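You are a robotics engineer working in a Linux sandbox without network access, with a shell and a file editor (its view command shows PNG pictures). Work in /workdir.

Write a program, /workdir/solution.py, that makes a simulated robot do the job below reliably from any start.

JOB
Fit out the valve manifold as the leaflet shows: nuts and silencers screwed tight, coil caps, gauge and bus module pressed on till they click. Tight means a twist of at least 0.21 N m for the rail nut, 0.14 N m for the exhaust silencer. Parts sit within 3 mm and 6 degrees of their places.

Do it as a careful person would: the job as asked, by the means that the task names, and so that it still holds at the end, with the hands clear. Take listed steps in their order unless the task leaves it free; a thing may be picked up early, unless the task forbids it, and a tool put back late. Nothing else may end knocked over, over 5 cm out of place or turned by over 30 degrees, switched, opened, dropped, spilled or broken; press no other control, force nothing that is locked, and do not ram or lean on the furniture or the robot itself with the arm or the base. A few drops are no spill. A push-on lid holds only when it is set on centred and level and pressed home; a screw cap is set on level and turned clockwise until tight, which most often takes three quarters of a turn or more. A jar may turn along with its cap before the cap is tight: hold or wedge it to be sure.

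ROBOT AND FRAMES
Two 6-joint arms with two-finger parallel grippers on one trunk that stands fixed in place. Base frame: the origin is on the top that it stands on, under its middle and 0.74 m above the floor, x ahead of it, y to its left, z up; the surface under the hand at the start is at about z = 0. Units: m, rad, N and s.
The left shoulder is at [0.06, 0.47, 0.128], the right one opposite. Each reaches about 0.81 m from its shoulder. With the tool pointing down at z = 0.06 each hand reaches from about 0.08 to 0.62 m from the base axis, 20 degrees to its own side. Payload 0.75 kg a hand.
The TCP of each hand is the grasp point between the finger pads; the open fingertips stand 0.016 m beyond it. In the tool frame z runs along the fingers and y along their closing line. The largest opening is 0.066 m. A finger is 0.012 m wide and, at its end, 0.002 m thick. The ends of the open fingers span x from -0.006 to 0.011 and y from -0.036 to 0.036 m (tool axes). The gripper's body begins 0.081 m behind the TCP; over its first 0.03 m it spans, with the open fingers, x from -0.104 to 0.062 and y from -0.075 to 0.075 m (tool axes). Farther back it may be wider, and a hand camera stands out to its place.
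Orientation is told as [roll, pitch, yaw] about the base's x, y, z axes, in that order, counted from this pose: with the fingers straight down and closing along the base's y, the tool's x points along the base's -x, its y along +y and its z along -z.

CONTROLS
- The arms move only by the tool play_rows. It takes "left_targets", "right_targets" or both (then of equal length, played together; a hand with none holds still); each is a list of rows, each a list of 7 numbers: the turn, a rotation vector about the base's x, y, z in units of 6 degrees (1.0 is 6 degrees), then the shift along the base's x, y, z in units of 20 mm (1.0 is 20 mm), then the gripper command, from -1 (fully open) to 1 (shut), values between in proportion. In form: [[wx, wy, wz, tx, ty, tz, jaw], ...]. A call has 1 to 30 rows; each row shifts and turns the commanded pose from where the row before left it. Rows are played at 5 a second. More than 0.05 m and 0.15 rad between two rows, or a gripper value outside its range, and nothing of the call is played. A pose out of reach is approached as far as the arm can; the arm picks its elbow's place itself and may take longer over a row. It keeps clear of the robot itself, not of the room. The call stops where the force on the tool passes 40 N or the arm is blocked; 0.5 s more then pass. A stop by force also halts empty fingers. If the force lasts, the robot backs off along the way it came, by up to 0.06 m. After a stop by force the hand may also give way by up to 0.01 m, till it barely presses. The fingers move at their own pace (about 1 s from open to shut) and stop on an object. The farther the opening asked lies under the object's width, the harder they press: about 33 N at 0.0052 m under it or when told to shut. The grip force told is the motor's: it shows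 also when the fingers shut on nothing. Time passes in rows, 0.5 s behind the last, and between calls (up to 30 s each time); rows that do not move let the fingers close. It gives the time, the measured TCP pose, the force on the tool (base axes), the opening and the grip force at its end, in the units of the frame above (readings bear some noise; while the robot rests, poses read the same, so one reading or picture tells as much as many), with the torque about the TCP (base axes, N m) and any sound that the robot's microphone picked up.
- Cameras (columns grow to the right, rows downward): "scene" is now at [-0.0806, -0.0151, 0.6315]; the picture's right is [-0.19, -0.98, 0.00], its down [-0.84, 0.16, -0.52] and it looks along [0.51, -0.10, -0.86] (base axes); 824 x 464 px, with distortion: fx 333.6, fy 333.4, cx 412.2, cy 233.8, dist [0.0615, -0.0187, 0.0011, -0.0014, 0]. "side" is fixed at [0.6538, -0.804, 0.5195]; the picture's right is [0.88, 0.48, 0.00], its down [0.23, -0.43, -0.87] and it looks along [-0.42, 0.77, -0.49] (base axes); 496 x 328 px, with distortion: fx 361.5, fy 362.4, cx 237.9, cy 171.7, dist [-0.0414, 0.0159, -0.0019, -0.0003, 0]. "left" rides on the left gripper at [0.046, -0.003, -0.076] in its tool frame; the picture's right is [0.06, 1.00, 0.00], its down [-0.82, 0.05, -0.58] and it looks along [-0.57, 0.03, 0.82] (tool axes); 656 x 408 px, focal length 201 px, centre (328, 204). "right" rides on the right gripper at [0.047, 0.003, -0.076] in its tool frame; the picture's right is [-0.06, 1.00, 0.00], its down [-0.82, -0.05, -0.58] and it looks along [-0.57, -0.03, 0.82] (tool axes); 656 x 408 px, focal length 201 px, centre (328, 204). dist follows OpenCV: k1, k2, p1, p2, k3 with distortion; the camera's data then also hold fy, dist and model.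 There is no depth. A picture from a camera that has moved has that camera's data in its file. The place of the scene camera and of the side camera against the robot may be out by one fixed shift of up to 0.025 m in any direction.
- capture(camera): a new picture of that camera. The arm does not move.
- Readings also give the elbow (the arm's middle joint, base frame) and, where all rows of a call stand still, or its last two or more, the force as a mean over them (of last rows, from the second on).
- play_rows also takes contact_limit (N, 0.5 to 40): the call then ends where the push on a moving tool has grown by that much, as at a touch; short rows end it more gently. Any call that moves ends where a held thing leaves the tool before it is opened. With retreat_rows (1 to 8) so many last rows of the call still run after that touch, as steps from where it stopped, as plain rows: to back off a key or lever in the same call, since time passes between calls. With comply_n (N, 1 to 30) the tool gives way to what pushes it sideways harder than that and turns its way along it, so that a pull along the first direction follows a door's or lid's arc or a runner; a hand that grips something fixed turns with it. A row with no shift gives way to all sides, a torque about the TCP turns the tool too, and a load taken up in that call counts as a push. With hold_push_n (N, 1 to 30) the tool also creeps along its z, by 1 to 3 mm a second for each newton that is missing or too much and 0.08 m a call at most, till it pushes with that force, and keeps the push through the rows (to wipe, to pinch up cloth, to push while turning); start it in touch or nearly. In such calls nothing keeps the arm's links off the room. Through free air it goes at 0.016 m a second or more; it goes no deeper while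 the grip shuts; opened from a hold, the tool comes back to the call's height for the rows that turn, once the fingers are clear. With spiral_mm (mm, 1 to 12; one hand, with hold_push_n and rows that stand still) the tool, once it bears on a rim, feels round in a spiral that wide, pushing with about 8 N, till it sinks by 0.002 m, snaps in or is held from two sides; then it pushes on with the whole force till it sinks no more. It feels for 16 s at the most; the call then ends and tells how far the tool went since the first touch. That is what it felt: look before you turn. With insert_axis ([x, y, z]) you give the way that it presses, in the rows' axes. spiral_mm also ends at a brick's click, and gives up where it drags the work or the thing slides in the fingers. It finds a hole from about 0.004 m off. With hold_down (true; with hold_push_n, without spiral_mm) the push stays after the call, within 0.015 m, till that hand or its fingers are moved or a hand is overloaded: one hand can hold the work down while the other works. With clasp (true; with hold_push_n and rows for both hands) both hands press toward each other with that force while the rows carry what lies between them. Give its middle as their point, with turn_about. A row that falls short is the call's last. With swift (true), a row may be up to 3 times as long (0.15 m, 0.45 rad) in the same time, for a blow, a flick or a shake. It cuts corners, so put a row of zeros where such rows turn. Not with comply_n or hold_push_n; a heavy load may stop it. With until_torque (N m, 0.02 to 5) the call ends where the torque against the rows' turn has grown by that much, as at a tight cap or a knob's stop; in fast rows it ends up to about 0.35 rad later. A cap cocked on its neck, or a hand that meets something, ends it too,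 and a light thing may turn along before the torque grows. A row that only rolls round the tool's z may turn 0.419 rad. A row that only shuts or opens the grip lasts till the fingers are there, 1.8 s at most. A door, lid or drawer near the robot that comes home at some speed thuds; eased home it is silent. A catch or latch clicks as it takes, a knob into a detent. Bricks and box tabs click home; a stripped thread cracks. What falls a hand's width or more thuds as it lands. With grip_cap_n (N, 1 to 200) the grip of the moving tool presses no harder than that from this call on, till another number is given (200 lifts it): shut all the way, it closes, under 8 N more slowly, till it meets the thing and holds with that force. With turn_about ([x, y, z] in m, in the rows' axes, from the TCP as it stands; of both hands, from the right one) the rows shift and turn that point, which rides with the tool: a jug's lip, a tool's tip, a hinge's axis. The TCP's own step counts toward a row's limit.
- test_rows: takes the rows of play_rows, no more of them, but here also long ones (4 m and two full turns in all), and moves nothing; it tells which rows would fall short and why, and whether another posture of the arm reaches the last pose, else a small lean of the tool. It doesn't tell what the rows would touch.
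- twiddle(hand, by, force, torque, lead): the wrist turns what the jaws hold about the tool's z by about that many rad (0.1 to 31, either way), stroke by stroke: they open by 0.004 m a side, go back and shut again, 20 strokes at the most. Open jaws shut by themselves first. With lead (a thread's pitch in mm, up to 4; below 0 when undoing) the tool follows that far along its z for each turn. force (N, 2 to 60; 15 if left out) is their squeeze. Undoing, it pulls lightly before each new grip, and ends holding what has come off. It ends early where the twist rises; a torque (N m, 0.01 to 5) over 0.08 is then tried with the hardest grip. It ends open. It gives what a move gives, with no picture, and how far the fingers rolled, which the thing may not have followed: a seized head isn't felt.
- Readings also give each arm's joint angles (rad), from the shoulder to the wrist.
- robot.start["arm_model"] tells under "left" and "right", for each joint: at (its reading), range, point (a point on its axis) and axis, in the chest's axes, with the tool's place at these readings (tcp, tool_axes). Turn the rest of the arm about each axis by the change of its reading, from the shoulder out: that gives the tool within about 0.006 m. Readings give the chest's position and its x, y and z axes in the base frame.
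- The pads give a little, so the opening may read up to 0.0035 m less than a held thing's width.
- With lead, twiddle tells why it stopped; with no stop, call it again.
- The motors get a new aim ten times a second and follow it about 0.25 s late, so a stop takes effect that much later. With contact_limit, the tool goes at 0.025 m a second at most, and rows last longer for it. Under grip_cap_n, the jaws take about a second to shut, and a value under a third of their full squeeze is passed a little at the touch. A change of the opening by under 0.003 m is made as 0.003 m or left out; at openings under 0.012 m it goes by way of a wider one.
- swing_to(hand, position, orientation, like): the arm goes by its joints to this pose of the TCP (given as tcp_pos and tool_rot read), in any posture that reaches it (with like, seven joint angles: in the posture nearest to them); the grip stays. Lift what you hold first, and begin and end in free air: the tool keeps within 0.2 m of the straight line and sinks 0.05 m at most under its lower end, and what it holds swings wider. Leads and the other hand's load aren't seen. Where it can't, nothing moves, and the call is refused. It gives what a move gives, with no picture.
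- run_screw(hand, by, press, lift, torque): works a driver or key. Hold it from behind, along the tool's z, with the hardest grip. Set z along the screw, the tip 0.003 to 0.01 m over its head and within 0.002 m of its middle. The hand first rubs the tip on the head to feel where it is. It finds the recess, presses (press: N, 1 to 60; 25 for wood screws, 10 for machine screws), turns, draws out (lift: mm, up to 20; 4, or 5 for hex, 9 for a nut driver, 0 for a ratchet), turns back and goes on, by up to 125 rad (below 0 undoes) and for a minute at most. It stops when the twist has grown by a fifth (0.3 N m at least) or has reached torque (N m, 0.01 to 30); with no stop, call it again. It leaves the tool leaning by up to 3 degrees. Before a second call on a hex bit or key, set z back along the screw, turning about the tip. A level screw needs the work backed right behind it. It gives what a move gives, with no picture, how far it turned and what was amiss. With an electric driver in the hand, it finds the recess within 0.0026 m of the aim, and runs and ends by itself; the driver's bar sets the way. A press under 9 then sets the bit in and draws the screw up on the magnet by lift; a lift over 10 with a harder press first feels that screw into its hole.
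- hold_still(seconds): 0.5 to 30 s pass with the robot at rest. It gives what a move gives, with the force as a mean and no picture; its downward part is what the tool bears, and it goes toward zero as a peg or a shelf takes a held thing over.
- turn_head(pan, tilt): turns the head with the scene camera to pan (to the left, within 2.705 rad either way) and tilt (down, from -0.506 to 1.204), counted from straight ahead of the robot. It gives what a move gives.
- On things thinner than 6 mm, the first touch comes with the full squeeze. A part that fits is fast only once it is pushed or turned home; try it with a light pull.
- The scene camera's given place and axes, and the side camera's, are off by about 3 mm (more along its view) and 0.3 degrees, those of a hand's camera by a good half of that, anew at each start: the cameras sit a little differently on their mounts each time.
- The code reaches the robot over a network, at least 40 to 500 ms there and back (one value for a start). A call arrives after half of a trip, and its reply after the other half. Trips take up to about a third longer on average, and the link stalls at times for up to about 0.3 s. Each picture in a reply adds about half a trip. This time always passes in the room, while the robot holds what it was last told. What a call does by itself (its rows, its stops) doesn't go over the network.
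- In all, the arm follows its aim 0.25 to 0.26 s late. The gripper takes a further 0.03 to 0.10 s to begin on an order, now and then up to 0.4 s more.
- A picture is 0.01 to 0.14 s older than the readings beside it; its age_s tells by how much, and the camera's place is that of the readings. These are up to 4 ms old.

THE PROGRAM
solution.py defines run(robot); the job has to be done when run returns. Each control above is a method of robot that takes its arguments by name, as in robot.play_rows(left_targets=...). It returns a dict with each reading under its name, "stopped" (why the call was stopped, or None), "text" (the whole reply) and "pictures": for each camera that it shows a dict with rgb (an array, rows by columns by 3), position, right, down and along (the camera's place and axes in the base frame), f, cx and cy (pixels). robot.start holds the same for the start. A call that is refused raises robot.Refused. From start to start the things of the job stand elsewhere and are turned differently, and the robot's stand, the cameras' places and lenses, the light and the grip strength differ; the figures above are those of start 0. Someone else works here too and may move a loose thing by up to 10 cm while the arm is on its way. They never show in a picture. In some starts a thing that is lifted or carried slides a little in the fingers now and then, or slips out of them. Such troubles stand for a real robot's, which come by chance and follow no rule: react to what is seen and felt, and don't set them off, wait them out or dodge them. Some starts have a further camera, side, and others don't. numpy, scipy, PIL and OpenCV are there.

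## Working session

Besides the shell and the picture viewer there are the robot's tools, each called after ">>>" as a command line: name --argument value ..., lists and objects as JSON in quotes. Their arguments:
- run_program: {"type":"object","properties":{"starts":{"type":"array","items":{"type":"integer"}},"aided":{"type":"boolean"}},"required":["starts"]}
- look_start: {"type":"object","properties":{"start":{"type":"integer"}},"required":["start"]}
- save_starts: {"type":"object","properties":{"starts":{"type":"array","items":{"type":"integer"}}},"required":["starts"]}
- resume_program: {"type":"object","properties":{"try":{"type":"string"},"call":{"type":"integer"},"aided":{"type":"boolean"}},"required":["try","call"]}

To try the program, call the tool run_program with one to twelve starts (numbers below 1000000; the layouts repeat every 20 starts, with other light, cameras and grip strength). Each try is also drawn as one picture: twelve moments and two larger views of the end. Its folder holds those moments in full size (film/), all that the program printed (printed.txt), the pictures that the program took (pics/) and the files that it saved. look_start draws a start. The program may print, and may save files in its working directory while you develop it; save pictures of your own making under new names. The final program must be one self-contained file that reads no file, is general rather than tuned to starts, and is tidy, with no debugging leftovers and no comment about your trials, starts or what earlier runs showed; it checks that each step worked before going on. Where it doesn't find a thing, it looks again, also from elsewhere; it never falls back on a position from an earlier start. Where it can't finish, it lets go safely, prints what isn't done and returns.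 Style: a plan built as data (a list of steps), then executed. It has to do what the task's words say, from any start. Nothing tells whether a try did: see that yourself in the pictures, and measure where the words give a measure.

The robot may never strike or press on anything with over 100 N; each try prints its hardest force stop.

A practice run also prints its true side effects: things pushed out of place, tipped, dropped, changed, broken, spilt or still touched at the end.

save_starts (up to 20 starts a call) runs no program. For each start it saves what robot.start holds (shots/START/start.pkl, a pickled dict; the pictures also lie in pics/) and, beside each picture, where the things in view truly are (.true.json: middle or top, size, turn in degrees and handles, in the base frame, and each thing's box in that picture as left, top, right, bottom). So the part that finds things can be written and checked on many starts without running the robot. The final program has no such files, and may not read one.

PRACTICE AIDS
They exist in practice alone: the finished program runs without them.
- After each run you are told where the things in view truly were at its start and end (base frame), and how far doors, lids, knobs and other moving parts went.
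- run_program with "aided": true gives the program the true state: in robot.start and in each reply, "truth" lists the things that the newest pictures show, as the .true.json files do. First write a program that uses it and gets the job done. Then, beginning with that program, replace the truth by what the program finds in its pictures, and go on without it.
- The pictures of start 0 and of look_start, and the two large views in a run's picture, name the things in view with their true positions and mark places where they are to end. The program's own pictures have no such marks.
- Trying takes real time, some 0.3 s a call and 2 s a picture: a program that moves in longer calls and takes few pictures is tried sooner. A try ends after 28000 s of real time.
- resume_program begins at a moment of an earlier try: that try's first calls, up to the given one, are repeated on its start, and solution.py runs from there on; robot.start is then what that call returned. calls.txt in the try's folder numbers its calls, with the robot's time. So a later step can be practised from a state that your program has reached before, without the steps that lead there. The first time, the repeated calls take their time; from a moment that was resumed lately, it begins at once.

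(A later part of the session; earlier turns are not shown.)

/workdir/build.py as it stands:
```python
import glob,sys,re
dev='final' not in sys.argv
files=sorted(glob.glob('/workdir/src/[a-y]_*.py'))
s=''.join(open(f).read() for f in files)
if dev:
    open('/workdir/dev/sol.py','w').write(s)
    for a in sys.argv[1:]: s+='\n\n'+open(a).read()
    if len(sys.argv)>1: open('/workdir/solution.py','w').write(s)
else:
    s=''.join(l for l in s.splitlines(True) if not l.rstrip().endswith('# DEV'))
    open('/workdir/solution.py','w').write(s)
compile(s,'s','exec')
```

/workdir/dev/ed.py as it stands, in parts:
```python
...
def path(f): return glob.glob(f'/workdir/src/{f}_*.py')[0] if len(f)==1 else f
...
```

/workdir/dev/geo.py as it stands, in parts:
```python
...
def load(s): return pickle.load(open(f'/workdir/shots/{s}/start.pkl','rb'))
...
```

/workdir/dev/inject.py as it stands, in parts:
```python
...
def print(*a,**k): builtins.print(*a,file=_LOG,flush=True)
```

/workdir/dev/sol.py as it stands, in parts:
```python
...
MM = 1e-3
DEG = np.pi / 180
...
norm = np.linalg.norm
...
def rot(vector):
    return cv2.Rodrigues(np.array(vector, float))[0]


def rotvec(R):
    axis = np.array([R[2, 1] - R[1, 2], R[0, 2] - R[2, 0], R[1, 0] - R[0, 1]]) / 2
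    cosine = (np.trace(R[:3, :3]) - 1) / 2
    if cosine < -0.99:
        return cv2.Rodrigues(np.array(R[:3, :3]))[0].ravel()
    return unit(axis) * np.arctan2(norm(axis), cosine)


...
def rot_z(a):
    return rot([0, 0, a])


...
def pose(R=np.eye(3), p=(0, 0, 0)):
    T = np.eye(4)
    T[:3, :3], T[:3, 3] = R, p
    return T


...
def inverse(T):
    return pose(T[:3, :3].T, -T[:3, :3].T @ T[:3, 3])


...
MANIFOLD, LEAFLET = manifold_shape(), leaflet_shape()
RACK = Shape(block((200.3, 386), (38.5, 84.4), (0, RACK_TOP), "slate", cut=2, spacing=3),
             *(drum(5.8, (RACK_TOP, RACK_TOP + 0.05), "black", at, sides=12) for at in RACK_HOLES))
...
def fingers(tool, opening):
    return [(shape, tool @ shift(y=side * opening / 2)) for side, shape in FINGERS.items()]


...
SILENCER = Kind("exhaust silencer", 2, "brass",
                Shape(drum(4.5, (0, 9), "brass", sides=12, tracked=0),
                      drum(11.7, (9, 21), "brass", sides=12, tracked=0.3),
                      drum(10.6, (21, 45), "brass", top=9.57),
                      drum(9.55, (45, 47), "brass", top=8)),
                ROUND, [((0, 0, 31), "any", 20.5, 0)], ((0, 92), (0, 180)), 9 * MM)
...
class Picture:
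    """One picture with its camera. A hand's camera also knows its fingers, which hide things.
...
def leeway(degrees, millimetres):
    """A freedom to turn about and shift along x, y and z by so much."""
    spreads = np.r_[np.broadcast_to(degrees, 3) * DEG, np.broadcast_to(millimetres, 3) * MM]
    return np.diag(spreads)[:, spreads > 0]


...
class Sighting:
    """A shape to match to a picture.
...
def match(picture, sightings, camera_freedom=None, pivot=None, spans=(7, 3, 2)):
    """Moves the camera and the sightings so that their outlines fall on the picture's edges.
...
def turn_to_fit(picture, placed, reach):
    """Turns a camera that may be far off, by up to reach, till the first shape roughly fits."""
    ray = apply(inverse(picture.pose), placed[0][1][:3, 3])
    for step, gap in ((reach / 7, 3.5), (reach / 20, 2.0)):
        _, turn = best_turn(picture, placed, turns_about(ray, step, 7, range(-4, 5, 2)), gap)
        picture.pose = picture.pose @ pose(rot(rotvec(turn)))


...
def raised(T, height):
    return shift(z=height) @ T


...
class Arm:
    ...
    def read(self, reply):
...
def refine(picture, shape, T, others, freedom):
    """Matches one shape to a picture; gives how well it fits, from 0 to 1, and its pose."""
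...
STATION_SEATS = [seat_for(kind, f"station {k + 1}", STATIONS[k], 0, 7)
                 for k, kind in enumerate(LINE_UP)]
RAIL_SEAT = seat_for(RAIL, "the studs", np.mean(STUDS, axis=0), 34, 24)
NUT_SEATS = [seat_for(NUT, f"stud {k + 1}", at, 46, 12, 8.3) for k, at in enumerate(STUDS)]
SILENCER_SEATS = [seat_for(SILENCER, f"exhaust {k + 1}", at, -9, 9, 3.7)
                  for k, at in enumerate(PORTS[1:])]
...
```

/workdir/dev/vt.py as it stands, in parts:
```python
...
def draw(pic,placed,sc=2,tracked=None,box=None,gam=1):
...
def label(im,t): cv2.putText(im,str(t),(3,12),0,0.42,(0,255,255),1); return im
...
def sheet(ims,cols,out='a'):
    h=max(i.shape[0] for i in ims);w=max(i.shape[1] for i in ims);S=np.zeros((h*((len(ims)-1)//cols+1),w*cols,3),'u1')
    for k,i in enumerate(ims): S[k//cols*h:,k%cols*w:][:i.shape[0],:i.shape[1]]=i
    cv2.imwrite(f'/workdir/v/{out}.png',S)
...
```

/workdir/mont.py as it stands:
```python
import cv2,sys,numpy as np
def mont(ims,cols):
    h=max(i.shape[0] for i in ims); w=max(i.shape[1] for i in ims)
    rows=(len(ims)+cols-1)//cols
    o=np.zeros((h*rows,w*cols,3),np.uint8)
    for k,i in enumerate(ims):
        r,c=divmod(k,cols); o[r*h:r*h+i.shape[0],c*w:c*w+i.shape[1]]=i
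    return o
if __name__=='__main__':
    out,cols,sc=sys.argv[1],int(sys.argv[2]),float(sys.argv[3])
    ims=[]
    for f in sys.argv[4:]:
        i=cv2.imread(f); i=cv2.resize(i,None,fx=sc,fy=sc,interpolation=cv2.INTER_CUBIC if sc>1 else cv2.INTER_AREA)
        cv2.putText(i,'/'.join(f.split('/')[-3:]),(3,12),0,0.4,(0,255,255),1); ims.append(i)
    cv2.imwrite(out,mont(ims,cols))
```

```bash
cd /workdir && cat src/e_arm.py; cat dev/vt.py
```

```text
# ---------------------------------------------------------------------------------------- arms

SHOULDERS = {"left": np.array([0.06, 0.47, 0.128]), "right": np.array([0.06, -0.47, 0.128])}
UPPER_ARM, FOREARM, HAND, BEND = 0.30585, 0.30002, 0.1997, 0.19596
WIDEST, FINGERTIP = 0.066, 0.0165


class Trouble(Exception):
    """Something didn't work out; the text says what."""


def forward(shoulder, q):
    """The tool's pose at the joint angles q."""
    swivel = rot_z(q[0])
    upper, fore = q[1] + BEND, q[1] + q[2]
    wrist = [UPPER_ARM * np.sin(upper) + FOREARM * np.sin(fore), 0,
             UPPER_ARM * np.cos(upper) + FOREARM * np.cos(fore)]
    R = swivel @ rot_y(fore) @ rot_z(q[3]) @ rot_y(q[4]) @ rot_z(q[5])
    return pose(R, shoulder + swivel @ wrist + HAND * R[:, 2])


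def backward(shoulder, T):
    """The joint angles for a tool pose or an array of them; too far a pose gets a straight arm."""
    wrist = T[..., :3, 3] - HAND * T[..., :3, 2] - shoulder
    x, y, z = np.moveaxis(wrist, -1, 0)
    cosine = (x * x + y * y + z * z - UPPER_ARM ** 2 - FOREARM ** 2) / (2 * UPPER_ARM * FOREARM)
    elbow, swivel = np.arccos(np.clip(cosine, -1, 1)), np.arctan2(y, x)
    upper = (np.arctan2(np.hypot(x, y), z)
             - np.arctan2(FOREARM * np.sin(elbow), UPPER_ARM + FOREARM * np.cos(elbow)))
    c1, s1, c2, s2 = (f(a)[..., None] for a in (swivel, upper + elbow) for f in (np.cos, np.sin))
    out, aside = c1 * T[..., 0, :3] + s1 * T[..., 1, :3], c1 * T[..., 1, :3] - s1 * T[..., 0, :3]
    under, ahead = c2 * out - s2 * T[..., 2, :3], s2 * out + c2 * T[..., 2, :3]
    return np.stack([swivel, upper - BEND, elbow + BEND, np.arctan2(aside[..., 2], under[..., 2]),
                     np.arccos(np.clip(ahead[..., 2], -1, 1)),
                     np.arctan2(ahead[..., 1], -ahead[..., 0])], -1)


def straight(A, B, step=0.03):
    """Poses from A to B in a line, a row apart."""
    twist = twist_between(A, B)
    count = int(max(norm(twist[3:]) / step, norm(twist[:3]) / 0.12)) + 1
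    return [blend(A, B, (k + 1) / count) for k in range(count)]


def capture(robot, camera):
    return robot.capture(camera=camera)["pictures"][camera]


def raised(T, height):
    return shift(z=height) @ T


def near_trunk(tool):
    """Whether the gripper comes close to the trunk or to the upright through a shoulder."""
    points = apply(tool, HAND_POINTS)
    return (TRUNK.distance(points).min() < 0.03
            or any(norm((points - at)[:, :2], axis=1).min() < 0.135 for at in SHOULDERS.values()))


class Arm:
    """One arm. Its methods take and give true tool poses, not those that the motors report.

    errors holds what makes the two differ: the joints' offsets, the tilt and shift of the
    mounting, the links' bending, and the tilt and shift of the hand's camera.
    """

    ERROR_SPREADS = np.repeat([0.02, 0.06, 0.025, 0.04, 0.005, 0.002, 0.008, 0.003, 0.0015],
                              [3, 1, 1, 1, 3, 3, 4, 3, 3])
    STIFFNESS = np.array([43, 265, 227, 10.4, 37, 10.4])
    FRICTION = np.array([2.7, 7.5, 5.1, 3.3, 4.5, 3.8]) * 1e-3

    def __init__(self, robot, name):
        self.robot, self.name, self.shoulder = robot, name, SHOULDERS[name]
        self.key = f"{name}_targets"
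        self.errors = np.zeros(len(self.ERROR_SPREADS))
        self.clicks, self.bloom = 0, BLOOM
        self.read(robot.start)
        self.nominal_mount = inverse(self.reading) @ camera_pose(robot.start["pictures"][name])
        self.drag = np.zeros(6)
        self.aim = self.aim_for(self.joints)
        self.jaw = WIDEST
        self.load, self.hold, self.dropped = None, None, None
        self.elbow_room = 0.09

    def read(self, reply):
        roll, pitch, yaw = reply[f"{self.name}_tool_rot"]
        self.reading = pose(rot_z(yaw) @ rot_y(pitch) @ rot_x(roll) @ DOWNWARD,
                            reply[f"{self.name}_tcp_pos"])
        self.joints = backward(self.shoulder, self.reading)
        self.opening = reply[f"{self.name}_opening"]
        self.force = np.array(reply[f"{self.name}_contact_force"])  # DEV
        self.twist = reply[f"{self.name}_ft_torque"][2]
        heard = str(reply.get("heard"))
        self.clicks += heard.count("snap") + heard.count("click") - heard.count("pop")
        self.reply = reply

    @staticmethod
    def offsets(q, errors):
        upper, fore, hand = np.sin([q[1] + BEND, q[1] + q[2], q[1] + q[2] + q[4]])
        return errors[:6] + [0, errors[12] * upper + errors[13] * fore, errors[14] * fore,
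                             0, errors[15] * hand, 0]

    def tool_at(self, q, errors):
        return (nudge(errors[6:12], self.shoulder)
                @ forward(self.shoulder, q + self.offsets(q, errors)))

    def mount_at(self, errors):
        return self.nominal_mount @ nudge(errors[16:], np.zeros(3))

    @property
    def tool(self):
        return self.tool_at(self.joints, self.errors)

    @property
    def mount(self):
        return self.mount_at(self.errors)

    def body(self):
        """The arm's shapes with their poses."""
        q = self.joints + self.errors[:6]
        upper = pose(rot_z(q[0]) @ rot_y(q[1]), self.shoulder)
        fore = upper @ pose(rot_y(q[2]), UPPER_ARM * rot_y(BEND)[:, 2])
        return list(zip(LINKS, (upper, fore, self.tool))) + fingers(self.tool, self.opening)

    def joints_for(self, T):
        q = backward(self.shoulder, inverse(nudge(self.errors[6:12], self.shoulder)) @ T)
        return q - self.offsets(q - self.errors[:6], self.errors)

    def aim_for(self, q, push=0.0):
        """Where to aim so that the joints get to q against weight and friction, and push down.

        drag tells for each joint which way it is turning; push is in newtons.
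        """
        upper, fore, hand = np.sin([q[1] + BEND, q[1] + q[2], q[1] + q[2] + q[4]])
        weight = 1e-3 * np.array([0, 27.7 * upper + 28.2 * fore + 4.7 * hand - 7,
                                  26.5 * fore + 3 * hand - 15.7,
                                  -12 * np.sin(q[3]) * np.sin(q[4]), 5.3 * hand, 0])
        lead = self.drag * (self.FRICTION + 0.36 * np.abs(weight)) - 0.64 * weight
        if push:
            steps = 1e-4 * np.eye(7, 6)
            *heights, here = (forward(self.shoulder, q + step)[2, 3] for step in steps)
            lead += push * (here - np.array(heights)) / 1e-4 / self.STIFFNESS
        return forward(self.shoulder, q + lead)

    def row(self, twist=np.zeros(6)):
        return [*(twist / np.repeat([6 * DEG, 0.02], 3)).tolist(), float(1 - 2 * self.jaw / WIDEST)]

    def rows_to(self, aim):
        twist, self.aim = twist_between(self.aim, aim), aim
        count = int(max(norm(twist[:3]) / 0.148, norm(twist[3:]) / 0.049)) + 1
        return [self.row(twist / count)] * count

    def outcome(self, reply):
        """Takes in the reply to a move; tells whether the move ran to its end."""
        self.read(reply)
        trace(self)  # DEV
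        short = "out of reach" in reply["text"]
        if short or "is now the measured one" in reply["text"]:
            self.aim = self.reading
        if self.load and ("left the tool" in reply["text"] or self.opening < 6 * MM):
            self.load, self.dropped = None, self.load
            raise Trouble(f"the {self.dropped.kind.name} slipped out of the fingers")
        return not (short or reply["stopped"])

    def play(self, rows, **options):
        batches = [rows[k:k + 30] for k in range(0, len(rows), 30)]
        try:
            return all(self.outcome(self.robot.play_rows(**{self.key: batch}, **options))
                       for batch in batches)
        except self.robot.Refused as refusal:
            self.aim = self.aim_for(self.joints)
            raise Trouble(f"a move was refused: {refusal}") from refusal

    def swing(self, aim):
        """Sets the aim outright, which also rids it of any drift; it has to be close by."""
        R = aim[:3, :3] @ DOWNWARD
        angles = np.arctan2([R[2, 1], -R[2, 0], R[1, 0]], [R[2, 2], norm(R[:2, 0]), R[0, 0]])
        try:
            reply = self.robot.swing_to(hand=self.name, position=aim[:3, 3].tolist(),
                                        orientation=angles.tolist(),
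                                        like=list(self.reply[f"{self.name}_joint angles"]))
        except self.robot.Refused:
            return self.play(self.rows_to(aim) + [self.row()] * 3)
        self.aim = aim
        return self.outcome(reply)

    def follow(self, path, free=True, push=0.0):
        """Moves along a path of poses, which ends either in free air or against something."""
        aims, course = [], self.joints
        for q in map(self.joints_for, path):
            self.drag, course = np.clip(0.3 * self.drag + (q - course) / 2e-3, -1, 1), q
            aims.append(self.aim_for(q, push))
        rows = [row for aim in aims[:len(aims) - free] for row in self.rows_to(aim)]
        return self.play(rows) and self.swing(aims[-1]) if free else self.play(rows + [self.row()])

    def move(self, T, step=0.03, **options):
        return self.follow(straight(self.tool, T, step), **options)

    def settle(self, T, within, tries=3):
        """Moves to a pose till the tool is that near to it; tells whether it got there."""
        for left in range(tries, -1, -1):
            miss = twist_between(self.tool, T)
            if max(norm(miss[3:5]), abs(miss[5]) / 2, norm(miss[:3]) * 0.04) < within:
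                return True
            if not left or not self.move(T, 0.01):
                return False

    def strain(self, T):
        """How awkward a tool pose, or each of an array, is for the arm; over 1 is out of bounds."""
        swivel, shoulder, elbow, fore, wrist, roll = np.moveaxis(backward(self.shoulder, T), -1, 0)
        outward = -np.sin(swivel) * np.sign(self.shoulder[1])
        radius = norm(T[..., :2, 3] - HAND * T[..., :2, 2] - self.shoulder[:2], axis=-1)
        nearness = [(1.15 - elbow) / 0.3, (0.25 - radius) / 0.06, (wrist - 1.95) / 0.17,
                    (0.6 - wrist) / 0.3, (np.abs(roll) - 2.6) / 0.22,
                    1 + (-0.3 * np.sin(shoulder) * outward - self.elbow_room) / 0.04,
                    (np.abs(swivel) - 1.9) / 0.4, (np.abs(fore) - 1.5) / 0.4]
        return np.maximum(np.max(nearness, axis=0), 0)

    def eased(self, T, pivot=0.0):
        """The pose, leant about a point on its axis as far as it takes to reach it well."""
        axis, centre = unit(np.cross(UP, T[:3, 3] - self.shoulder)), apply(T, UP * pivot)
        angles = np.arange(-50, 51, 2) * DEG
        poses = np.array([nudge(np.r_[axis * a, 0, 0, 0], centre) @ T for a in angles])
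        return poses[np.argmin(np.maximum(self.strain(poses), 0.9) + 0.3 * np.abs(angles))]

    def viewpoint(self, target, distance, roll, tilt=(0, 0)):
        """A tool pose from which the camera sees a target clear of the fingers."""
        swivel = np.arctan2(*(target - self.shoulder)[1::-1])
        R = rot_z(swivel) @ rot([tilt[1], -tilt[0], 0]) @ DOWNWARD @ rot_z(roll)
        return pose(R, target - R @ (distance * rot_y(-14 * DEG)[:, 2] + self.mount[:3, 3]))

    def sweep(self, A, B, inset=0.0):
        """Poses from A to B with every joint turning evenly, drawn in by inset, and not dipping."""
        a, b = backward(self.shoulder, A), backward(self.shoulder, B)
        path = [A]
        for share in np.linspace(0, 1, 161):
            T = forward(self.shoulder, a + share * (b - a))
            T[:2, 3] -= inset * np.sin(np.pi * share) * unit(T[:2, 3] - self.shoulder[:2])
            T[2, 3] = max(T[2, 3], min(A[2, 3], B[2, 3]))
            twist = twist_between(path[-1], T)
            if norm(twist[:3]) > 0.115 or norm(twist[3:]) > 0.036:
                path.append(T)
        return path[1:] + [B]

    def route(self, start, goal, height, inset=0.0):
        """A path that rises to a height, crosses over and comes down."""
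        over = [T if T[2, 3] >= height else self.eased(shift(z=height - T[2, 3]) @ T)
                for T in (start, goal)]
        return straight(start, over[0]) + self.sweep(*over, inset) + straight(over[1], goal)

    def hover(self, T):
        """The pose from which the tool comes down to T."""
        return self.eased(raised(T, max(0.04, 0.075 - T[2, 3])))

    def passes(self, path):
        """Whether the arm can follow a path without meeting the robot; if in doubt, it asks."""
        path = path[::-(1 + len(path) // 28)][::-1]
        if not any(map(near_trunk, path)):
            return True
        aims = [self.aim] + [self.aim_for(self.joints_for(T)) for T in path]
        rows = [self.row(twist_between(A, B)) for A, B in zip(aims, aims[1:])]
        try:
            return "would meet" not in self.robot.test_rows(**{self.key: rows})["text"]
        except self.robot.Refused:
            return False

    def can_work_at(self, T):
        """Whether the tool can come down to a pose, with some play, without meeting the robot."""
        if not near_trunk(T):
            return True
        play = [shift(-3 * MM, y * MM, -2 * MM) @ T for y in (-3, 3)]
        return self.passes(self.route(self.tool, self.hover(T), 0.2)[::-6][::-1] + play)

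    def roll(self, angle, step=0.4, **options):
        """Rolls the tool about its own axis."""
        count, twist = int(abs(angle) / step) + 1, np.r_[self.aim[:3, 2] * angle, 0, 0, 0]
        self.aim = nudge(twist, self.aim[:3, 3]) @ self.aim
        self.drag[5] = np.sign(angle)
        return self.play([self.row(twist / count)] * count, **options)

    def relax(self):
        """Takes all push off the tool where it is."""
        self.drag[:] = 0
        self.swing(self.aim_for(self.joints))

    def set_jaw(self, opening):
        if abs(min(opening, WIDEST) - self.jaw) > MM:
            self.jaw = min(opening, WIDEST)
            self.play([self.row()])

    def picture(self, placed):
        data, own = capture(self.robot, self.name), fingers(inverse(self.mount), self.opening)
        return Picture(data, self.tool @ self.mount, own, placed, self.bloom)


class Calibration:
    """Fits the arms' errors and the manifold's place to the views that the hands had of it."""

    PLACE_FREEDOM = np.diag([0, 0, 0.3 * DEG, 0.012, 0.012, 0.002])[:, 2:]
    SCATTER = np.diag([0.05 * DEG] * 3 + [0.2 * MM] * 3) ** 2

    def __init__(self, arms, rough):
        self.arms, self.rough, self.manifold = arms, rough, rough
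        self.size = len(Arm.ERROR_SPREADS)
        self.state = np.zeros(2 * self.size + self.PLACE_FREEDOM.shape[1])
        self.covariance = np.eye(len(self.state))
        self.views = []

    def slots(self, arm):
        first = self.arms.index(arm) * self.size
        return np.r_[first:first + self.size, 2 * self.size:len(self.state)]

    def place(self, values):
        return nudge(self.PLACE_FREEDOM @ values, self.rough[:3, 3]) @ self.rough

    def expected(self, arm, q, values):
        """The pose against the manifold of a frame that rides with the camera, near the TCP."""
        errors = values[:self.size] * Arm.ERROR_SPREADS
        return (inverse(self.place(values[self.size:])) @ arm.tool_at(q, errors)
                @ arm.mount_at(errors) @ inverse(arm.nominal_mount))

    def linearised(self, arm, q):
        values = self.state[self.slots(arm)]
        T = self.expected(arm, q, values)
        slopes = [twist_between(T, self.expected(arm, q, values + step)) / 1e-3
                  for step in np.eye(len(values)) * 1e-3]
        return values, T, np.array(slopes).T

    def freedom(self, arm):
        """The twists about the TCP by which the arm's camera is now in doubt."""
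        slopes = np.kron(np.eye(2), self.manifold[:3, :3]) @ self.linearised(arm, arm.joints)[2]
        covariance = self.covariance[np.ix_(self.slots(arm), self.slots(arm))]
        return np.linalg.cholesky(4 * slopes @ covariance @ slopes.T + 12 * self.SCATTER)

    def add(self, arm, camera, doubt):
        """Takes in that the arm's camera was seen to be at a pose, with a covariance."""
        turn = np.kron(np.eye(2), self.manifold[:3, :3])
        seen = inverse(self.manifold) @ camera @ inverse(arm.nominal_mount)
        weight = np.linalg.inv(2 * turn.T @ doubt @ turn + self.SCATTER)
        self.views.append([arm, arm.joints, seen, weight, self.linearised(arm, arm.joints)])
        for _ in range(3):
            self.refit()
        self.manifold = self.place(self.state[2 * self.size:])
        for each in self.arms:
            each.errors = self.state[self.slots(each)][:self.size] * Arm.ERROR_SPREADS

    def refit(self):
        information, gradient = np.eye(len(self.state)), -self.state
        for view in self.views:
            arm, q, seen, weight, (values, _, _) = view
            slots = self.slots(arm)
            if norm(self.state[slots] - values) > 0.5:
                view[-1] = self.linearised(arm, q)
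            values, expected, slopes = view[-1]
            miss = twist_between(expected, seen) - slopes @ (self.state[slots] - values)
            if view is not self.views[-1]:
                weight = weight / (1 + miss @ weight @ miss / 25)
            information[np.ix_(slots, slots)] += slopes.T @ weight @ slopes
            gradient[slots] += slopes.T @ weight @ miss
        self.covariance = np.linalg.inv(information)
        self.state = self.state + self.covariance @ gradient
import sys; sys.path[:0]=['/workdir','/workdir/dev']
import pickle,json,time
from sol import *
import sol,kin
from mont import mont
np.set_printoptions(precision=2,suppress=True,linewidth=200)
def draw(pic,placed,sc=2,tracked=None,box=None,gam=1):
    im=pic.rgb[:,:,::-1]
    if gam!=1: im=255*(im/255)**gam
    x0,y0,x1,y1=box or (0,0,*pic.size)
    im=cv2.warpAffine(im.astype('u1'),np.array([[sc,0,(0.5-x0)*sc-.5],[0,sc,(0.5-y0)*sc-.5]],float),(int((x1-x0)*sc),int((y1-y0)*sc)),flags=cv2.INTER_CUBIC)
    if placed:
        line=outline(pic,placed,tracked if tracked is not None else range(len(placed)))
        for u in line.uv: cv2.circle(im,tuple(int(v) for v in (((u-[x0,y0]+.5)*sc-.5)*16).round()),12,(255,0,255),-1,cv2.LINE_AA,4)
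    return im
def label(im,t): cv2.putText(im,str(t),(3,12),0,0.42,(0,255,255),1); return im
def free(r,t): return np.diag(np.r_[np.broadcast_to(r,3)*DEG,np.broadcast_to(t,3)*MM])
def oldpic(e):
    pic=Picture(e[5]); h=e[1]; tool=kin.tcp(e[4],h); pic.tool=tool; pic.mount=inverse(tool)@pic.pose
    pic.riders=fingers(inverse(pic.mount),e[4][h+'_opening']); return pic
import glob
def kept(f):
    d=pickle.load(open(f,'rb'));pic=Picture(d['data']);pic.pose=d['pose'];pic.riders=[(s,T) for s,T in zip(FINGERS.values(),d['riders'])];pic.d=d;pic.name=f.split('start')[1].replace('/k/',':')[:-4];return pic
def tags(pat): return [(f,pickle.load(open(f,'rb'))['tag']) for f in sorted(glob.glob(f'/workdir/runs/{pat}/k/*.pkl'))]
def sheet(ims,cols,out='a'):
    h=max(i.shape[0] for i in ims);w=max(i.shape[1] for i in ims);S=np.zeros((h*((len(ims)-1)//cols+1),w*cols,3),'u1')
    for k,i in enumerate(ims): S[k//cols*h:,k%cols*w:][:i.shape[0],:i.shape[1]]=i
    cv2.imwrite(f'/workdir/v/{out}.png',S)
def tri(obs):
    A=0;b=0
    for pic,uv in obs:
        d=pic.pose[:3,:3]@pic.rays(np.array(uv,float))[0];P=np.eye(3)-np.outer(d,d);A=A+P;b=b+P@pic.pose[:3,3]
    p=np.linalg.solve(A,b);return p,[round(norm(pic.pixels(p)-uv),1) for pic,uv in obs]
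KIND={k.name:k for k in KINDS}
def tpose(t): return pose(rot_z(t['yaw']*DEG),np.array(t['centre'])*[1,1,0])
SH={k.name:k.shape for k in KINDS}|{'L%d'%i:s for i,s in enumerate(LINKS)}|{'F%d'%i:s for i,s in FINGERS.items()}
def kept(run,n):
    f=glob.glob(f'/workdir/runs/{run}/k/{n:03d}.pkl')[0]
    d=pickle.load(open(f,'rb'));pic=Picture(d['data']);pic.pose=d['pose'];pic.riders=[(SH[s],T) for s,T in d['riders']];pic.d=d;pic.name=f.split('start')[1].replace('/k/',':')[:-4]
    b=Bench([],d['manifold'],d['manifold']@d['leaflet']);b.parts=[Part(KIND[n],T,sf,fi) for n,T,fi,sf in d['parts']];pic.b=b;return pic
sol.log=print;sol.keep=lambda *a:0
def kept(run,n=None):
    f=run if n is None else glob.glob(f'/workdir/runs/{run}/k/{n:03d}.pkl')[0]
    d=pickle.load(open(f,'rb'))
    b=Bench([],d['manifold'],d['manifold']@d['leaflet']);b.parts=[Part(KIND[n],T,sf,fi) for n,T,fi,sf in d['parts']]
    pic=Picture(d['data'],d['pose'],[(SH[s],T) for s,T in d['riders']],b.placed());pic.d=d;pic.name=f.split('start')[1].replace('/k/',':')[:-4];pic.b=b;return pic
sol.off=lambda *a:'';sol.truth_near=lambda *a:''
def scat(x,y,c=None,s=None,t='',W=320,H=200,yr=None):
    x=np.asarray(x,float);y=np.asarray(y,float);im=np.full((H,W,3),255,'u1');y0,y1=yr or (y.min()-1e-9,y.max());x0,x1=x.min()-1e-9,x.max()
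    Y=lambda v:int(H-8-(v-y0)/(y1-y0)*(H-24));st=10**np.floor(np.log10((y1-y0)/2.5))
    if (y1-y0)/st>10: st*=5
    for v in np.arange(np.ceil(y0/st)*st,y1,st): cv2.line(im,(0,Y(v)),(W,Y(v)),(120,)*3 if abs(v)<1e-9 else (220,)*3);cv2.putText(im,'%g'%round(v,6),(0,Y(v)),0,.33,0)
    for i in range(len(x)): cv2.circle(im,(int(24+(x[i]-x0)/(x1-x0)*(W-30)),Y(y[i])),int(s[i]) if s is not None else 2,(0,0,0) if c is None else (0,0,220) if c[i]>.5 else (220,0,0) if c[i]<-.5 else (0,170,0),-1)
    cv2.putText(im,t+' x %.3g..%.3g'%(x0,x1),(30,11),0,.4,0);return im
def rn(s): return s if '_' in s else sorted(glob.glob(f'/workdir/runs/*_start{s}'))[-1].split('/')[-1]
def kp(s): a,b=s.split(':');return kept(rn(a),int(b))
PAL=np.array([(200,220,230),(170,160,150),(255,255,255),(90,90,90),(0,0,0),(0,0,255),(0,0,110),(255,0,0),(0,200,0),(0,130,200),(0,255,255)],'u1')
def around(pic,p,r=45): u=pic.pixels(p);return (int(u[0]-r),int(u[1]-r),int(u[0]+r),int(u[1]+r))
def classes(pic,box,sc):
    s=pic.shares.astype('f4');im=PAL[s.argmax(0)];im[s.max(0)<.5]=(255,0,255)
    q=type('P',(),{})();q.rgb=im[:,:,::-1];q.size=pic.size;return draw(q,[],sc,box=box)
def true_manifold(run):
    d=pickle.load(open(sorted(glob.glob(f'/workdir/runs/{run}/k/*.pkl'))[-1],'rb'));M=d['manifold']
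    return pose(rot_z(-90*DEG),[round((M[0,3]-.339)/.05)*.05+.339,round(M[1,3]/.05)*.05,0])
```

```bash
cd /workdir && python build.py && cat > dev/t114.py <<'E'
from vt import *
M=pose(rot_z(-90*DEG),[.289,.1,0])
placed=[(MANIFOLD,M),(RACK,M)]+[(s.kind.shape,M@s.place) for s in STATION_SEATS+[RAIL_SEAT]+NUT_SEATS+SILENCER_SEATS[:1]]
G=M@SILENCER_SEATS[1].place
ims=[];corr=None;T=raised(G,4*MM)
for n in [811,816,824,834,841,849,858,868,879,888,897,907,918,928,943,963,980,1002,1007,1014]:
    f=f'/workdir/runs/037_start285/pics/{n}_right'
    d=json.load(open(f+'.json'));d['rgb']=cv2.imread(f+'.png')[:,:,::-1]
    mount=pose(rot(rotvec(np.array([[-0.06,1,0],[-.82,-.05,-.58],[-.57,-.03,.82]]).T)),[.047,.003,-.076])
    pic=Picture(d,None,fingers(inverse(mount),.0305 if n<1014 else .066),placed)
    raw=pic.pose.copy()
    if corr is None or n==1014: turn_to_fit(pic,placed[:1],10*DEG)
    else: pic.pose=raw@corr
    S=[Sighting(*p,trust=p[0] is MANIFOLD) for p in placed+[(SILENCER.shape,T)]]
    match(pic,S,leeway(3,15),spans=(9,5,5));match(pic,S,leeway(2,6),spans=(3,2))
    corr=inverse(raw)@pic.pose
    out=[]
    for h in (0,2,4):
        sc,U=refine(pic,SILENCER.shape,raised(G,h*MM),placed,leeway(0,(.2,.2,2)))
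        out.append('%.2f %s'%(sc,(U-G)[:3,3]/MM))
    sc,T=refine(pic,SILENCER.shape,T,placed,leeway(0,(.2,.2,2)))
    print(n,'sup %.2f ext %.0f bloom %.2f'%(S[0].support,S[0].extent,pic.bloom),'corr',rotvec(corr[:3,:3])/DEG,corr[:3,3]/MM,'|',*out,'| chain %.2f'%sc,(T-G)[:3,3]/MM)
    if n in(816,868,897,943,980,1007): ims.append(label(draw(pic,placed+[(SILENCER.shape,G)],1.1,box=(0,0,470,330),gam=.8),n))
sheet(ims,3)
E
cd dev && OMP_NUM_THREADS=1 python t114.py
```

```text
811 sup 0.98 ext 217 bloom 0.08 corr [ 3.97 -1.85 -2.  ] [-6.88 13.48  3.08] | 0.92 [-0.37  0.46  6.4 ] 0.93 [-0.38  0.46  6.44] 0.93 [-0.36  0.47  6.52] | chain 0.93 [-0.36  0.47  6.52]
816 sup 0.94 ext 177 bloom 0.10 corr [ 5.39 -0.99 -1.23] [-7.96 16.36  0.89] | 0.52 [-0.35  0.65  3.52] 0.53 [-0.39  0.68  4.19] 0.58 [-0.42  0.73  5.62] | chain 0.90 [-0.86  0.81  8.69]
824 sup 0.93 ext 178 bloom 0.17 corr [ 5.13 -0.98 -1.16] [-8.25 15.73  0.52] | 0.51 [-0.18  0.41  3.83] 0.54 [-0.3   0.47  5.24] 0.57 [-0.35  0.5   5.62] | chain 0.91 [-1.08  0.6   7.76]
834 sup 0.94 ext 178 bloom 0.10 corr [ 5.29 -1.25 -1.32] [-7.4  15.93  1.02] | 0.51 [-0.23  0.15  2.1 ] 0.57 [-0.32  0.2   4.22] 0.87 [-0.59  0.18  7.21] | chain 0.89 [-1.19  0.14  6.36]
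841 sup 0.95 ext 177 bloom 0.02 corr [ 4.87 -1.45 -1.48] [-6.75 14.64  1.02] | 0.57 [-0.31  0.04  2.54] 0.77 [-0.4   0.02  4.84] 0.93 [-0.68  0.    5.59] | chain 0.92 [-1.3  -0.09  4.7 ]
849 sup 0.91 ext 176 bloom 0.17 corr [ 6.31 -0.65 -0.9 ] [-8.48 18.3   0.42] | 0.49 [-0.29  0.43  2.32] 0.54 [-0.31  0.46  4.13] 0.56 [-0.43  0.48  4.8 ] | chain 0.89 [-1.63  0.35  6.54]
858 sup 0.91 ext 175 bloom 0.28 corr [ 7.38 -0.23 -0.58] [-9.22 20.99  0.68] | 0.46 [-0.21  0.56  0.86] 0.48 [-0.33  0.56  2.92] 0.61 [-0.24  0.54  7.46] | chain 0.86 [-2.    0.63  6.77]
868 sup 0.89 ext 175 bloom 0.33 corr [ 8.02  0.12 -0.27] [-9.95 22.65  0.29] | 0.47 [-0.15  0.56  0.92] 0.48 [-0.37  0.69  2.38] 0.44 [-0.52  0.69  5.33] | chain 0.86 [-2.23  0.79  7.52]
879 sup 0.88 ext 175 bloom 0.30 corr [ 9.43  0.07 -0.28] [-9.52 25.08  1.5 ] | 0.48 [-0.07  0.36  0.3 ] 0.50 [-0.33  0.47  2.57] 0.49 [-0.39  0.41  4.85] | chain 0.85 [-2.48  0.55  7.41]
888 sup 0.87 ext 112 bloom 0.37 corr [ 8.65  0.3  -0.24] [-9.89 24.12  0.18] | 0.46 [-0.04  0.51 -0.  ] 0.50 [-0.16  0.65  2.51] 0.45 [-0.31  0.59  4.31] | chain 0.85 [-2.63  0.72  7.45]
897 sup 0.89 ext 178 bloom 0.18 corr [ 9.42  0.1  -0.33] [-9.46 25.45  1.39] | 0.48 [-0.2   0.24  0.33] 0.50 [-0.38  0.23  2.66] 0.50 [-0.42  0.24  3.6 ] | chain 0.87 [-2.8   0.26  7.18]
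907 sup 0.87 ext 178 bloom 0.21 corr [11.15  0.52 -0.09] [-10.21  29.17   1.87] | 0.48 [-0.24  0.16  1.33] 0.50 [-0.2   0.15  2.43] 0.49 [-0.11  0.1   3.29] | chain 0.81 [-3.07  0.18  8.47]
918 sup 0.90 ext 178 bloom 0.25 corr [10.92  0.45 -0.15] [-10.17  28.91   1.83] | 0.46 [-0.14  0.24 -0.  ] 0.46 [-0.33  0.23  2.17] 0.48 [-0.38  0.25  4.68] | chain 0.84 [-3.23  0.33  8.21]
928 sup 0.87 ext 182 bloom 0.37 corr [13.    0.76 -0.09] [-10.43  33.53   3.  ] | 0.46 [-0.14 -0.35  1.83] 0.46 [-0.14 -0.33  2.1 ] 0.48 [-0.32 -0.29  3.8 ] | chain 0.83 [-3.37 -0.18  9.8 ]
943 sup 0.87 ext 197 bloom 0.71 corr [20.12 -1.99 -1.95] [ 0.66 45.45 10.78] | 0.06 [ 0.04  0.05 -0.74] 0.08 [-0.05  0.01 -0.2 ] 0.07 [0.02 0.04 4.85] | chain 0.10 [-3.37 -0.28  9.53]
963 sup 0.67 ext 147 bloom 0.40 corr [21.08 -0.98 -0.9 ] [-2.83 48.89  8.36] | 0.04 [ 0.04 -0.05 -2.28] 0.06 [-0.03 -0.06  2.13] 0.06 [-0.01 -0.06  3.9 ] | chain 0.17 [-3.32 -0.4   8.39]
980 sup 0.85 ext 199 bloom 0.54 corr [20.08 -0.15 -1.14] [-4.42 47.74  6.29] | 0.05 [-0.06 -0.03 -0.98] 0.06 [-0.05 -0.04 -0.09] 0.05 [0.01 0.04 4.24] | chain 0.08 [-3.38 -0.61  8.5 ]
1002 sup 0.18 ext 184 bloom 0.39 corr [15.38  0.86 -1.95] [-9.77 31.11 -2.56] | 0.12 [ 0.03 -0.08 -0.84] 0.10 [ 0.03 -0.15  1.14] 0.07 [-0.06 -0.2   6.56] | chain 0.05 [-3.32 -0.53  6.16]
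1007 sup 0.32 ext 137 bloom 0.34 corr [ 9.72  1.27 -3.5 ] [-12.39  17.68  -7.33] | 0.63 [-0.04  0.74 -4.12] 0.33 [-0.14  0.62  0.6 ] 0.25 [-0.16  0.55  2.48] | chain 0.09 [-3.43 -0.03  6.93]
1014 sup 0.99 ext 334 bloom 0.12 corr [ 0.78 -2.6  -2.14] [-4.04  8.07  0.98] | 0.94 [-0.15 -0.07  0.57] 0.94 [-0.13 -0.09  0.67] 0.94 [-0.11 -0.12  0.77] | chain 0.16 [-3.32 -0.    3.72]
```

View /workdir/v/a.png

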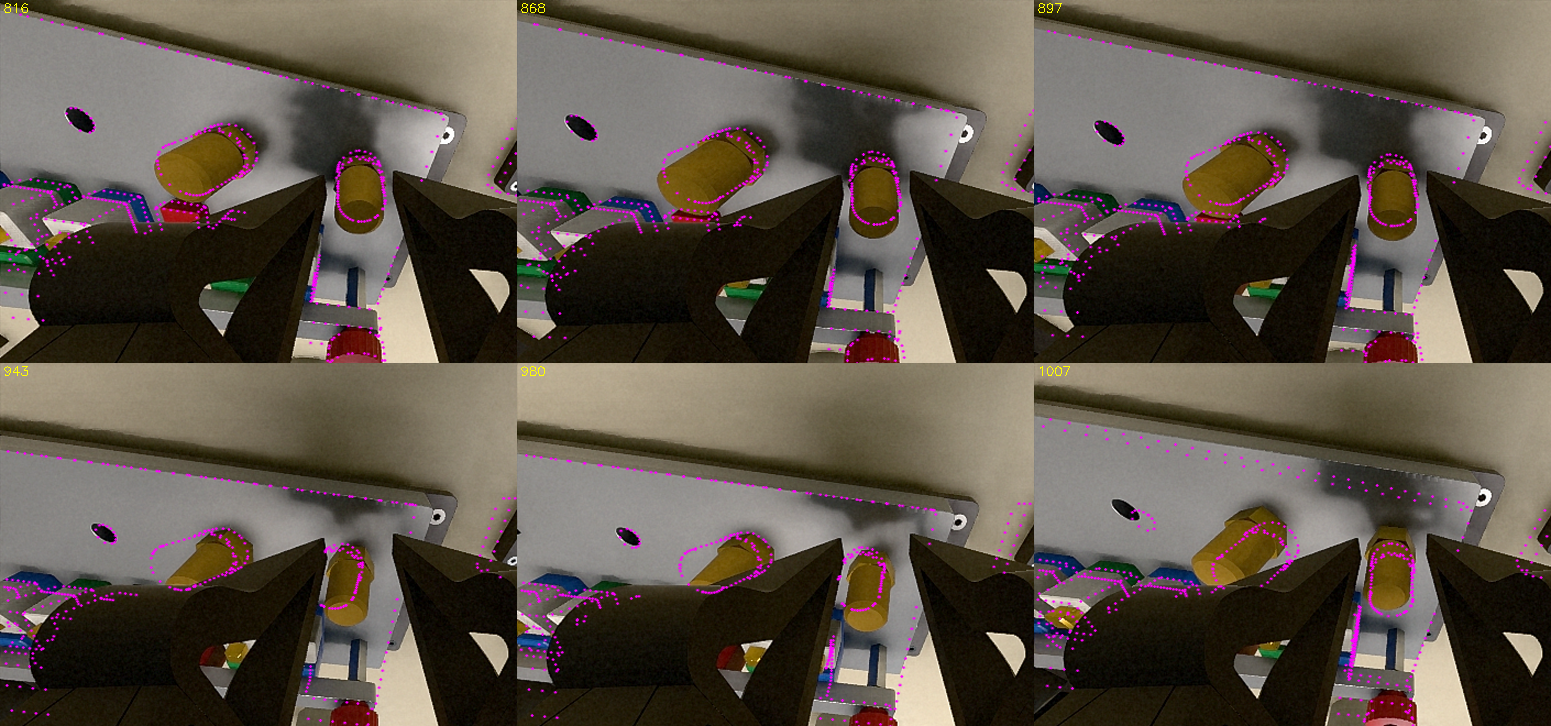

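```bash
cd /workdir && cat > dev/t115.py <<'E'
from vt import *
import re
for run in sorted(glob.glob('/workdir/runs/03[46]_start*')+glob.glob('/workdir/runs/030_start*')):
    if not os.path.exists(run+'/k') if (os:=__import__('os')) else 0: continue
    L=open(run+'/log.txt').read().split('\n')
    rows=[];hand=None;n=None
    for l in L:
        if l.startswith('  hand sup'): hand=l
        if l.startswith('  pic'): n=int(l.split()[1])
        if l.startswith('  locate exhaust'): rows.append((n,hand))
    out={0:[],1:[]}
    for n,hand in rows:
        try: d=pickle.load(open(f'{run}/k/{n+1:03d}.pkl','rb'))
        except: continue
        a=pickle.load(open(f'{run}/k/{n:03d}.pkl','rb'))
        M=d['manifold']
        k=int(np.argmin([norm((M@s.place)[:2,3]-a['tool'][:2,3]) for s in SILENCER_SEATS]))
        G=M@SILENCER_SEATS[k].place
        T=min((T for nm,T,fi,sf in d['parts'] if nm==SILENCER.name),key=lambda T:norm((T-G)[:3,3]))
        h=hand.split()
        out[k].append((a['arm'][0],(T-G)[2,3]/MM,float(h[2]),int(h[4])))
    print(run[-12:],M[:2,3].round(2),*['| %s ext %d sup %.2f '%(v[-1][0],v[-1][3],min(x[2] for x in v))+' '.join('%.1f'%x[1] for x in v[1:3]+v[-3:]) for v in out.values() if v])
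E
cd dev && OMP_NUM_THREADS=1 python t115.py; sed -n 1,75p ../src/c_shapes.py | grep -n -i -A28 "^MANIFOLD\|^DECK"; grep -n -A22 "^MANIFOLD" ../src/c_shapes.py
```

```text
11:DECK, RACK_TOP = 28, 14
12-
13-
14-def manifold_shape():
15-    def above(low, high):
16-        return DECK + low, DECK + high
17-
18-    solids = [block(both(145), (-72, 74), (8, DECK), "metal", spacing=4),
19-              block(both(163.3), (-72, 74), (0, 8), "slate", cut=3, tracked=0),
20-              block(both(16.8, CONNECTOR[0]), both(6.8, CONNECTOR[1]), above(0, 7.7), "black")]
21-    for x, y in STATIONS:
22-        gasket = block(both(9.2, x), both(24.65, y), above(0, 0.4), "black", cut=1.2, spacing=2.5)
23-        solids += [gasket, block(both(2.5, x), both(15, y), above(0, 5), "metal", tracked=0),
24-                   block(both(6, x), (-83, -72), (12, 24), "brass", tracked=0)]
25-    for at in STUDS:
26-        solids += [drum(6, above(0, 31.5), "metal", at, sides=6, tracked=0),
27-                   drum(4, above(31.5, 58), "metal", at, sides=8, tracked=0)]
28-    solids += [drum(5.3, above(0, 0.05), "black", at, sides=16) for at in PORTS]
29-    return Shape(*solids)
30-
31-
32-def leaflet_shape():
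33-    """The leaflet on its stand, with its two darkest pictures; the origin is mid lower edge."""
34-    def slab(outline, colour, depths):
35-        corners = np.array([(*xy, depth) for xy in outline for depth in depths])
36-        return Solid(corners @ rot_x(60 * DEG).T, colour, spacing=6)
37-
38-    return Shape(slab(itertools.product(both(211), (0, 302)), "white", (-3, 0)),
39-                 slab(itertools.product((58, 197), (15, 81)), "slate", (0, 0.2)),
--
45:MANIFOLD, LEAFLET = manifold_shape(), leaflet_shape()
46-RACK = Shape(block((200.3, 386), (38.5, 84.4), (0, RACK_TOP), "slate", cut=2, spacing=3),
47-             *(drum(5.8, (RACK_TOP, RACK_TOP + 0.05), "black", at, sides=12) for at in RACK_HOLES))
48-TRUNK = Shape(drum(52, (0, 35), "slate", sides=12), drum(34, (35, 95), "slate", sides=12),
49-              Solid([(x - z / 4, y, z) for x in both(17, 16) for y in both(17) for z in (95, 500)],
50-                    "slate"),
51-              *(solid for y in (-470, 470) for solid in (
52-                  drum(104, (0, 22), "black", (60, y), sides=8),
53-                  drum(68, (22, 85), "black", (60, y), sides=8),
54-                  block((-142, 0), both(52, y), (0, 50), "black"))))
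55-WALLS = Shape(block((-800, -690), (-400, 570), (0, 800), "white", tracked=0),
56-              block((-800, 800), (470, 570), (0, 800), "white", tracked=0))
57-# The arm's links, each with z along it from its own joint; the hand's is in the tool frame.
58-LINKS = [Shape(block(both(35), both(55), (-45, 80), "black"),
59-               block(both(20), both(22), (80, 270), "black"),
60-               block((-28, 85), both(55), (262, 330), "black")),
61-         Shape(block(both(28), both(55), (-25, 70), "black"),
62-               block(both(32), both(32), (70, 330), "black")),
63-         Shape(block((-40, 72), both(75), (-125, -79), "black"),
64-               block((-112, -40), both(30), (-138, -74), "black"),
65-               block((-45, 60), both(36), (-215, -125), "black"))]
66-HAND_ROOM = Shape(block((-115, 105), both(90), (-230, -70), "black"))
67-
68-
69-def finger_shape(side):
70-    """One finger in the tool frame, with the gripper shut."""
71-    def piece(*levels):
72-        return Solid([(x, side * y, z) for z, xs, ys in levels for x in xs for y in ys], "black",
73-                     tracked=0)
45:MANIFOLD, LEAFLET = manifold_shape(), leaflet_shape()
46-RACK = Shape(block((200.3, 386), (38.5, 84.4), (0, RACK_TOP), "slate", cut=2, spacing=3),
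47-             *(drum(5.8, (RACK_TOP, RACK_TOP + 0.05), "black", at, sides=12) for at in RACK_HOLES))
48-TRUNK = Shape(drum(52, (0, 35), "slate", sides=12), drum(34, (35, 95), "slate", sides=12),
49-              Solid([(x - z / 4, y, z) for x in both(17, 16) for y in both(17) for z in (95, 500)],
50-                    "slate"),
51-              *(solid for y in (-470, 470) for solid in (
52-                  drum(104, (0, 22), "black", (60, y), sides=8),
53-                  drum(68, (22, 85), "black", (60, y), sides=8),
54-                  block((-142, 0), both(52, y), (0, 50), "black"))))
55-WALLS = Shape(block((-800, -690), (-400, 570), (0, 800), "white", tracked=0),
56-              block((-800, 800), (470, 570), (0, 800), "white", tracked=0))
57-# The arm's links, each with z along it from its own joint; the hand's is in the tool frame.
58-LINKS = [Shape(block(both(35), both(55), (-45, 80), "black"),
59-               block(both(20), both(22), (80, 270), "black"),
60-               block((-28, 85), both(55), (262, 330), "black")),
61-         Shape(block(both(28), both(55), (-25, 70), "black"),
62-               block(both(32), both(32), (70, 330), "black")),
63-         Shape(block((-40, 72), both(75), (-125, -79), "black"),
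64-               block((-112, -40), both(30), (-138, -74), "black"),
65-               block((-45, 60), both(36), (-215, -125), "black"))]
66-HAND_ROOM = Shape(block((-115, 105), both(90), (-230, -70), "black"))
67-Traceback (most recent call last):
  File "/workdir/dev/t115.py", line 9, in <module>
    if l.startswith('  pic'): n=int(l.split()[1])
                                ~~~^^^^^^^^^^^^^^
ValueError: invalid literal for int() with base 10: 'miss'
```

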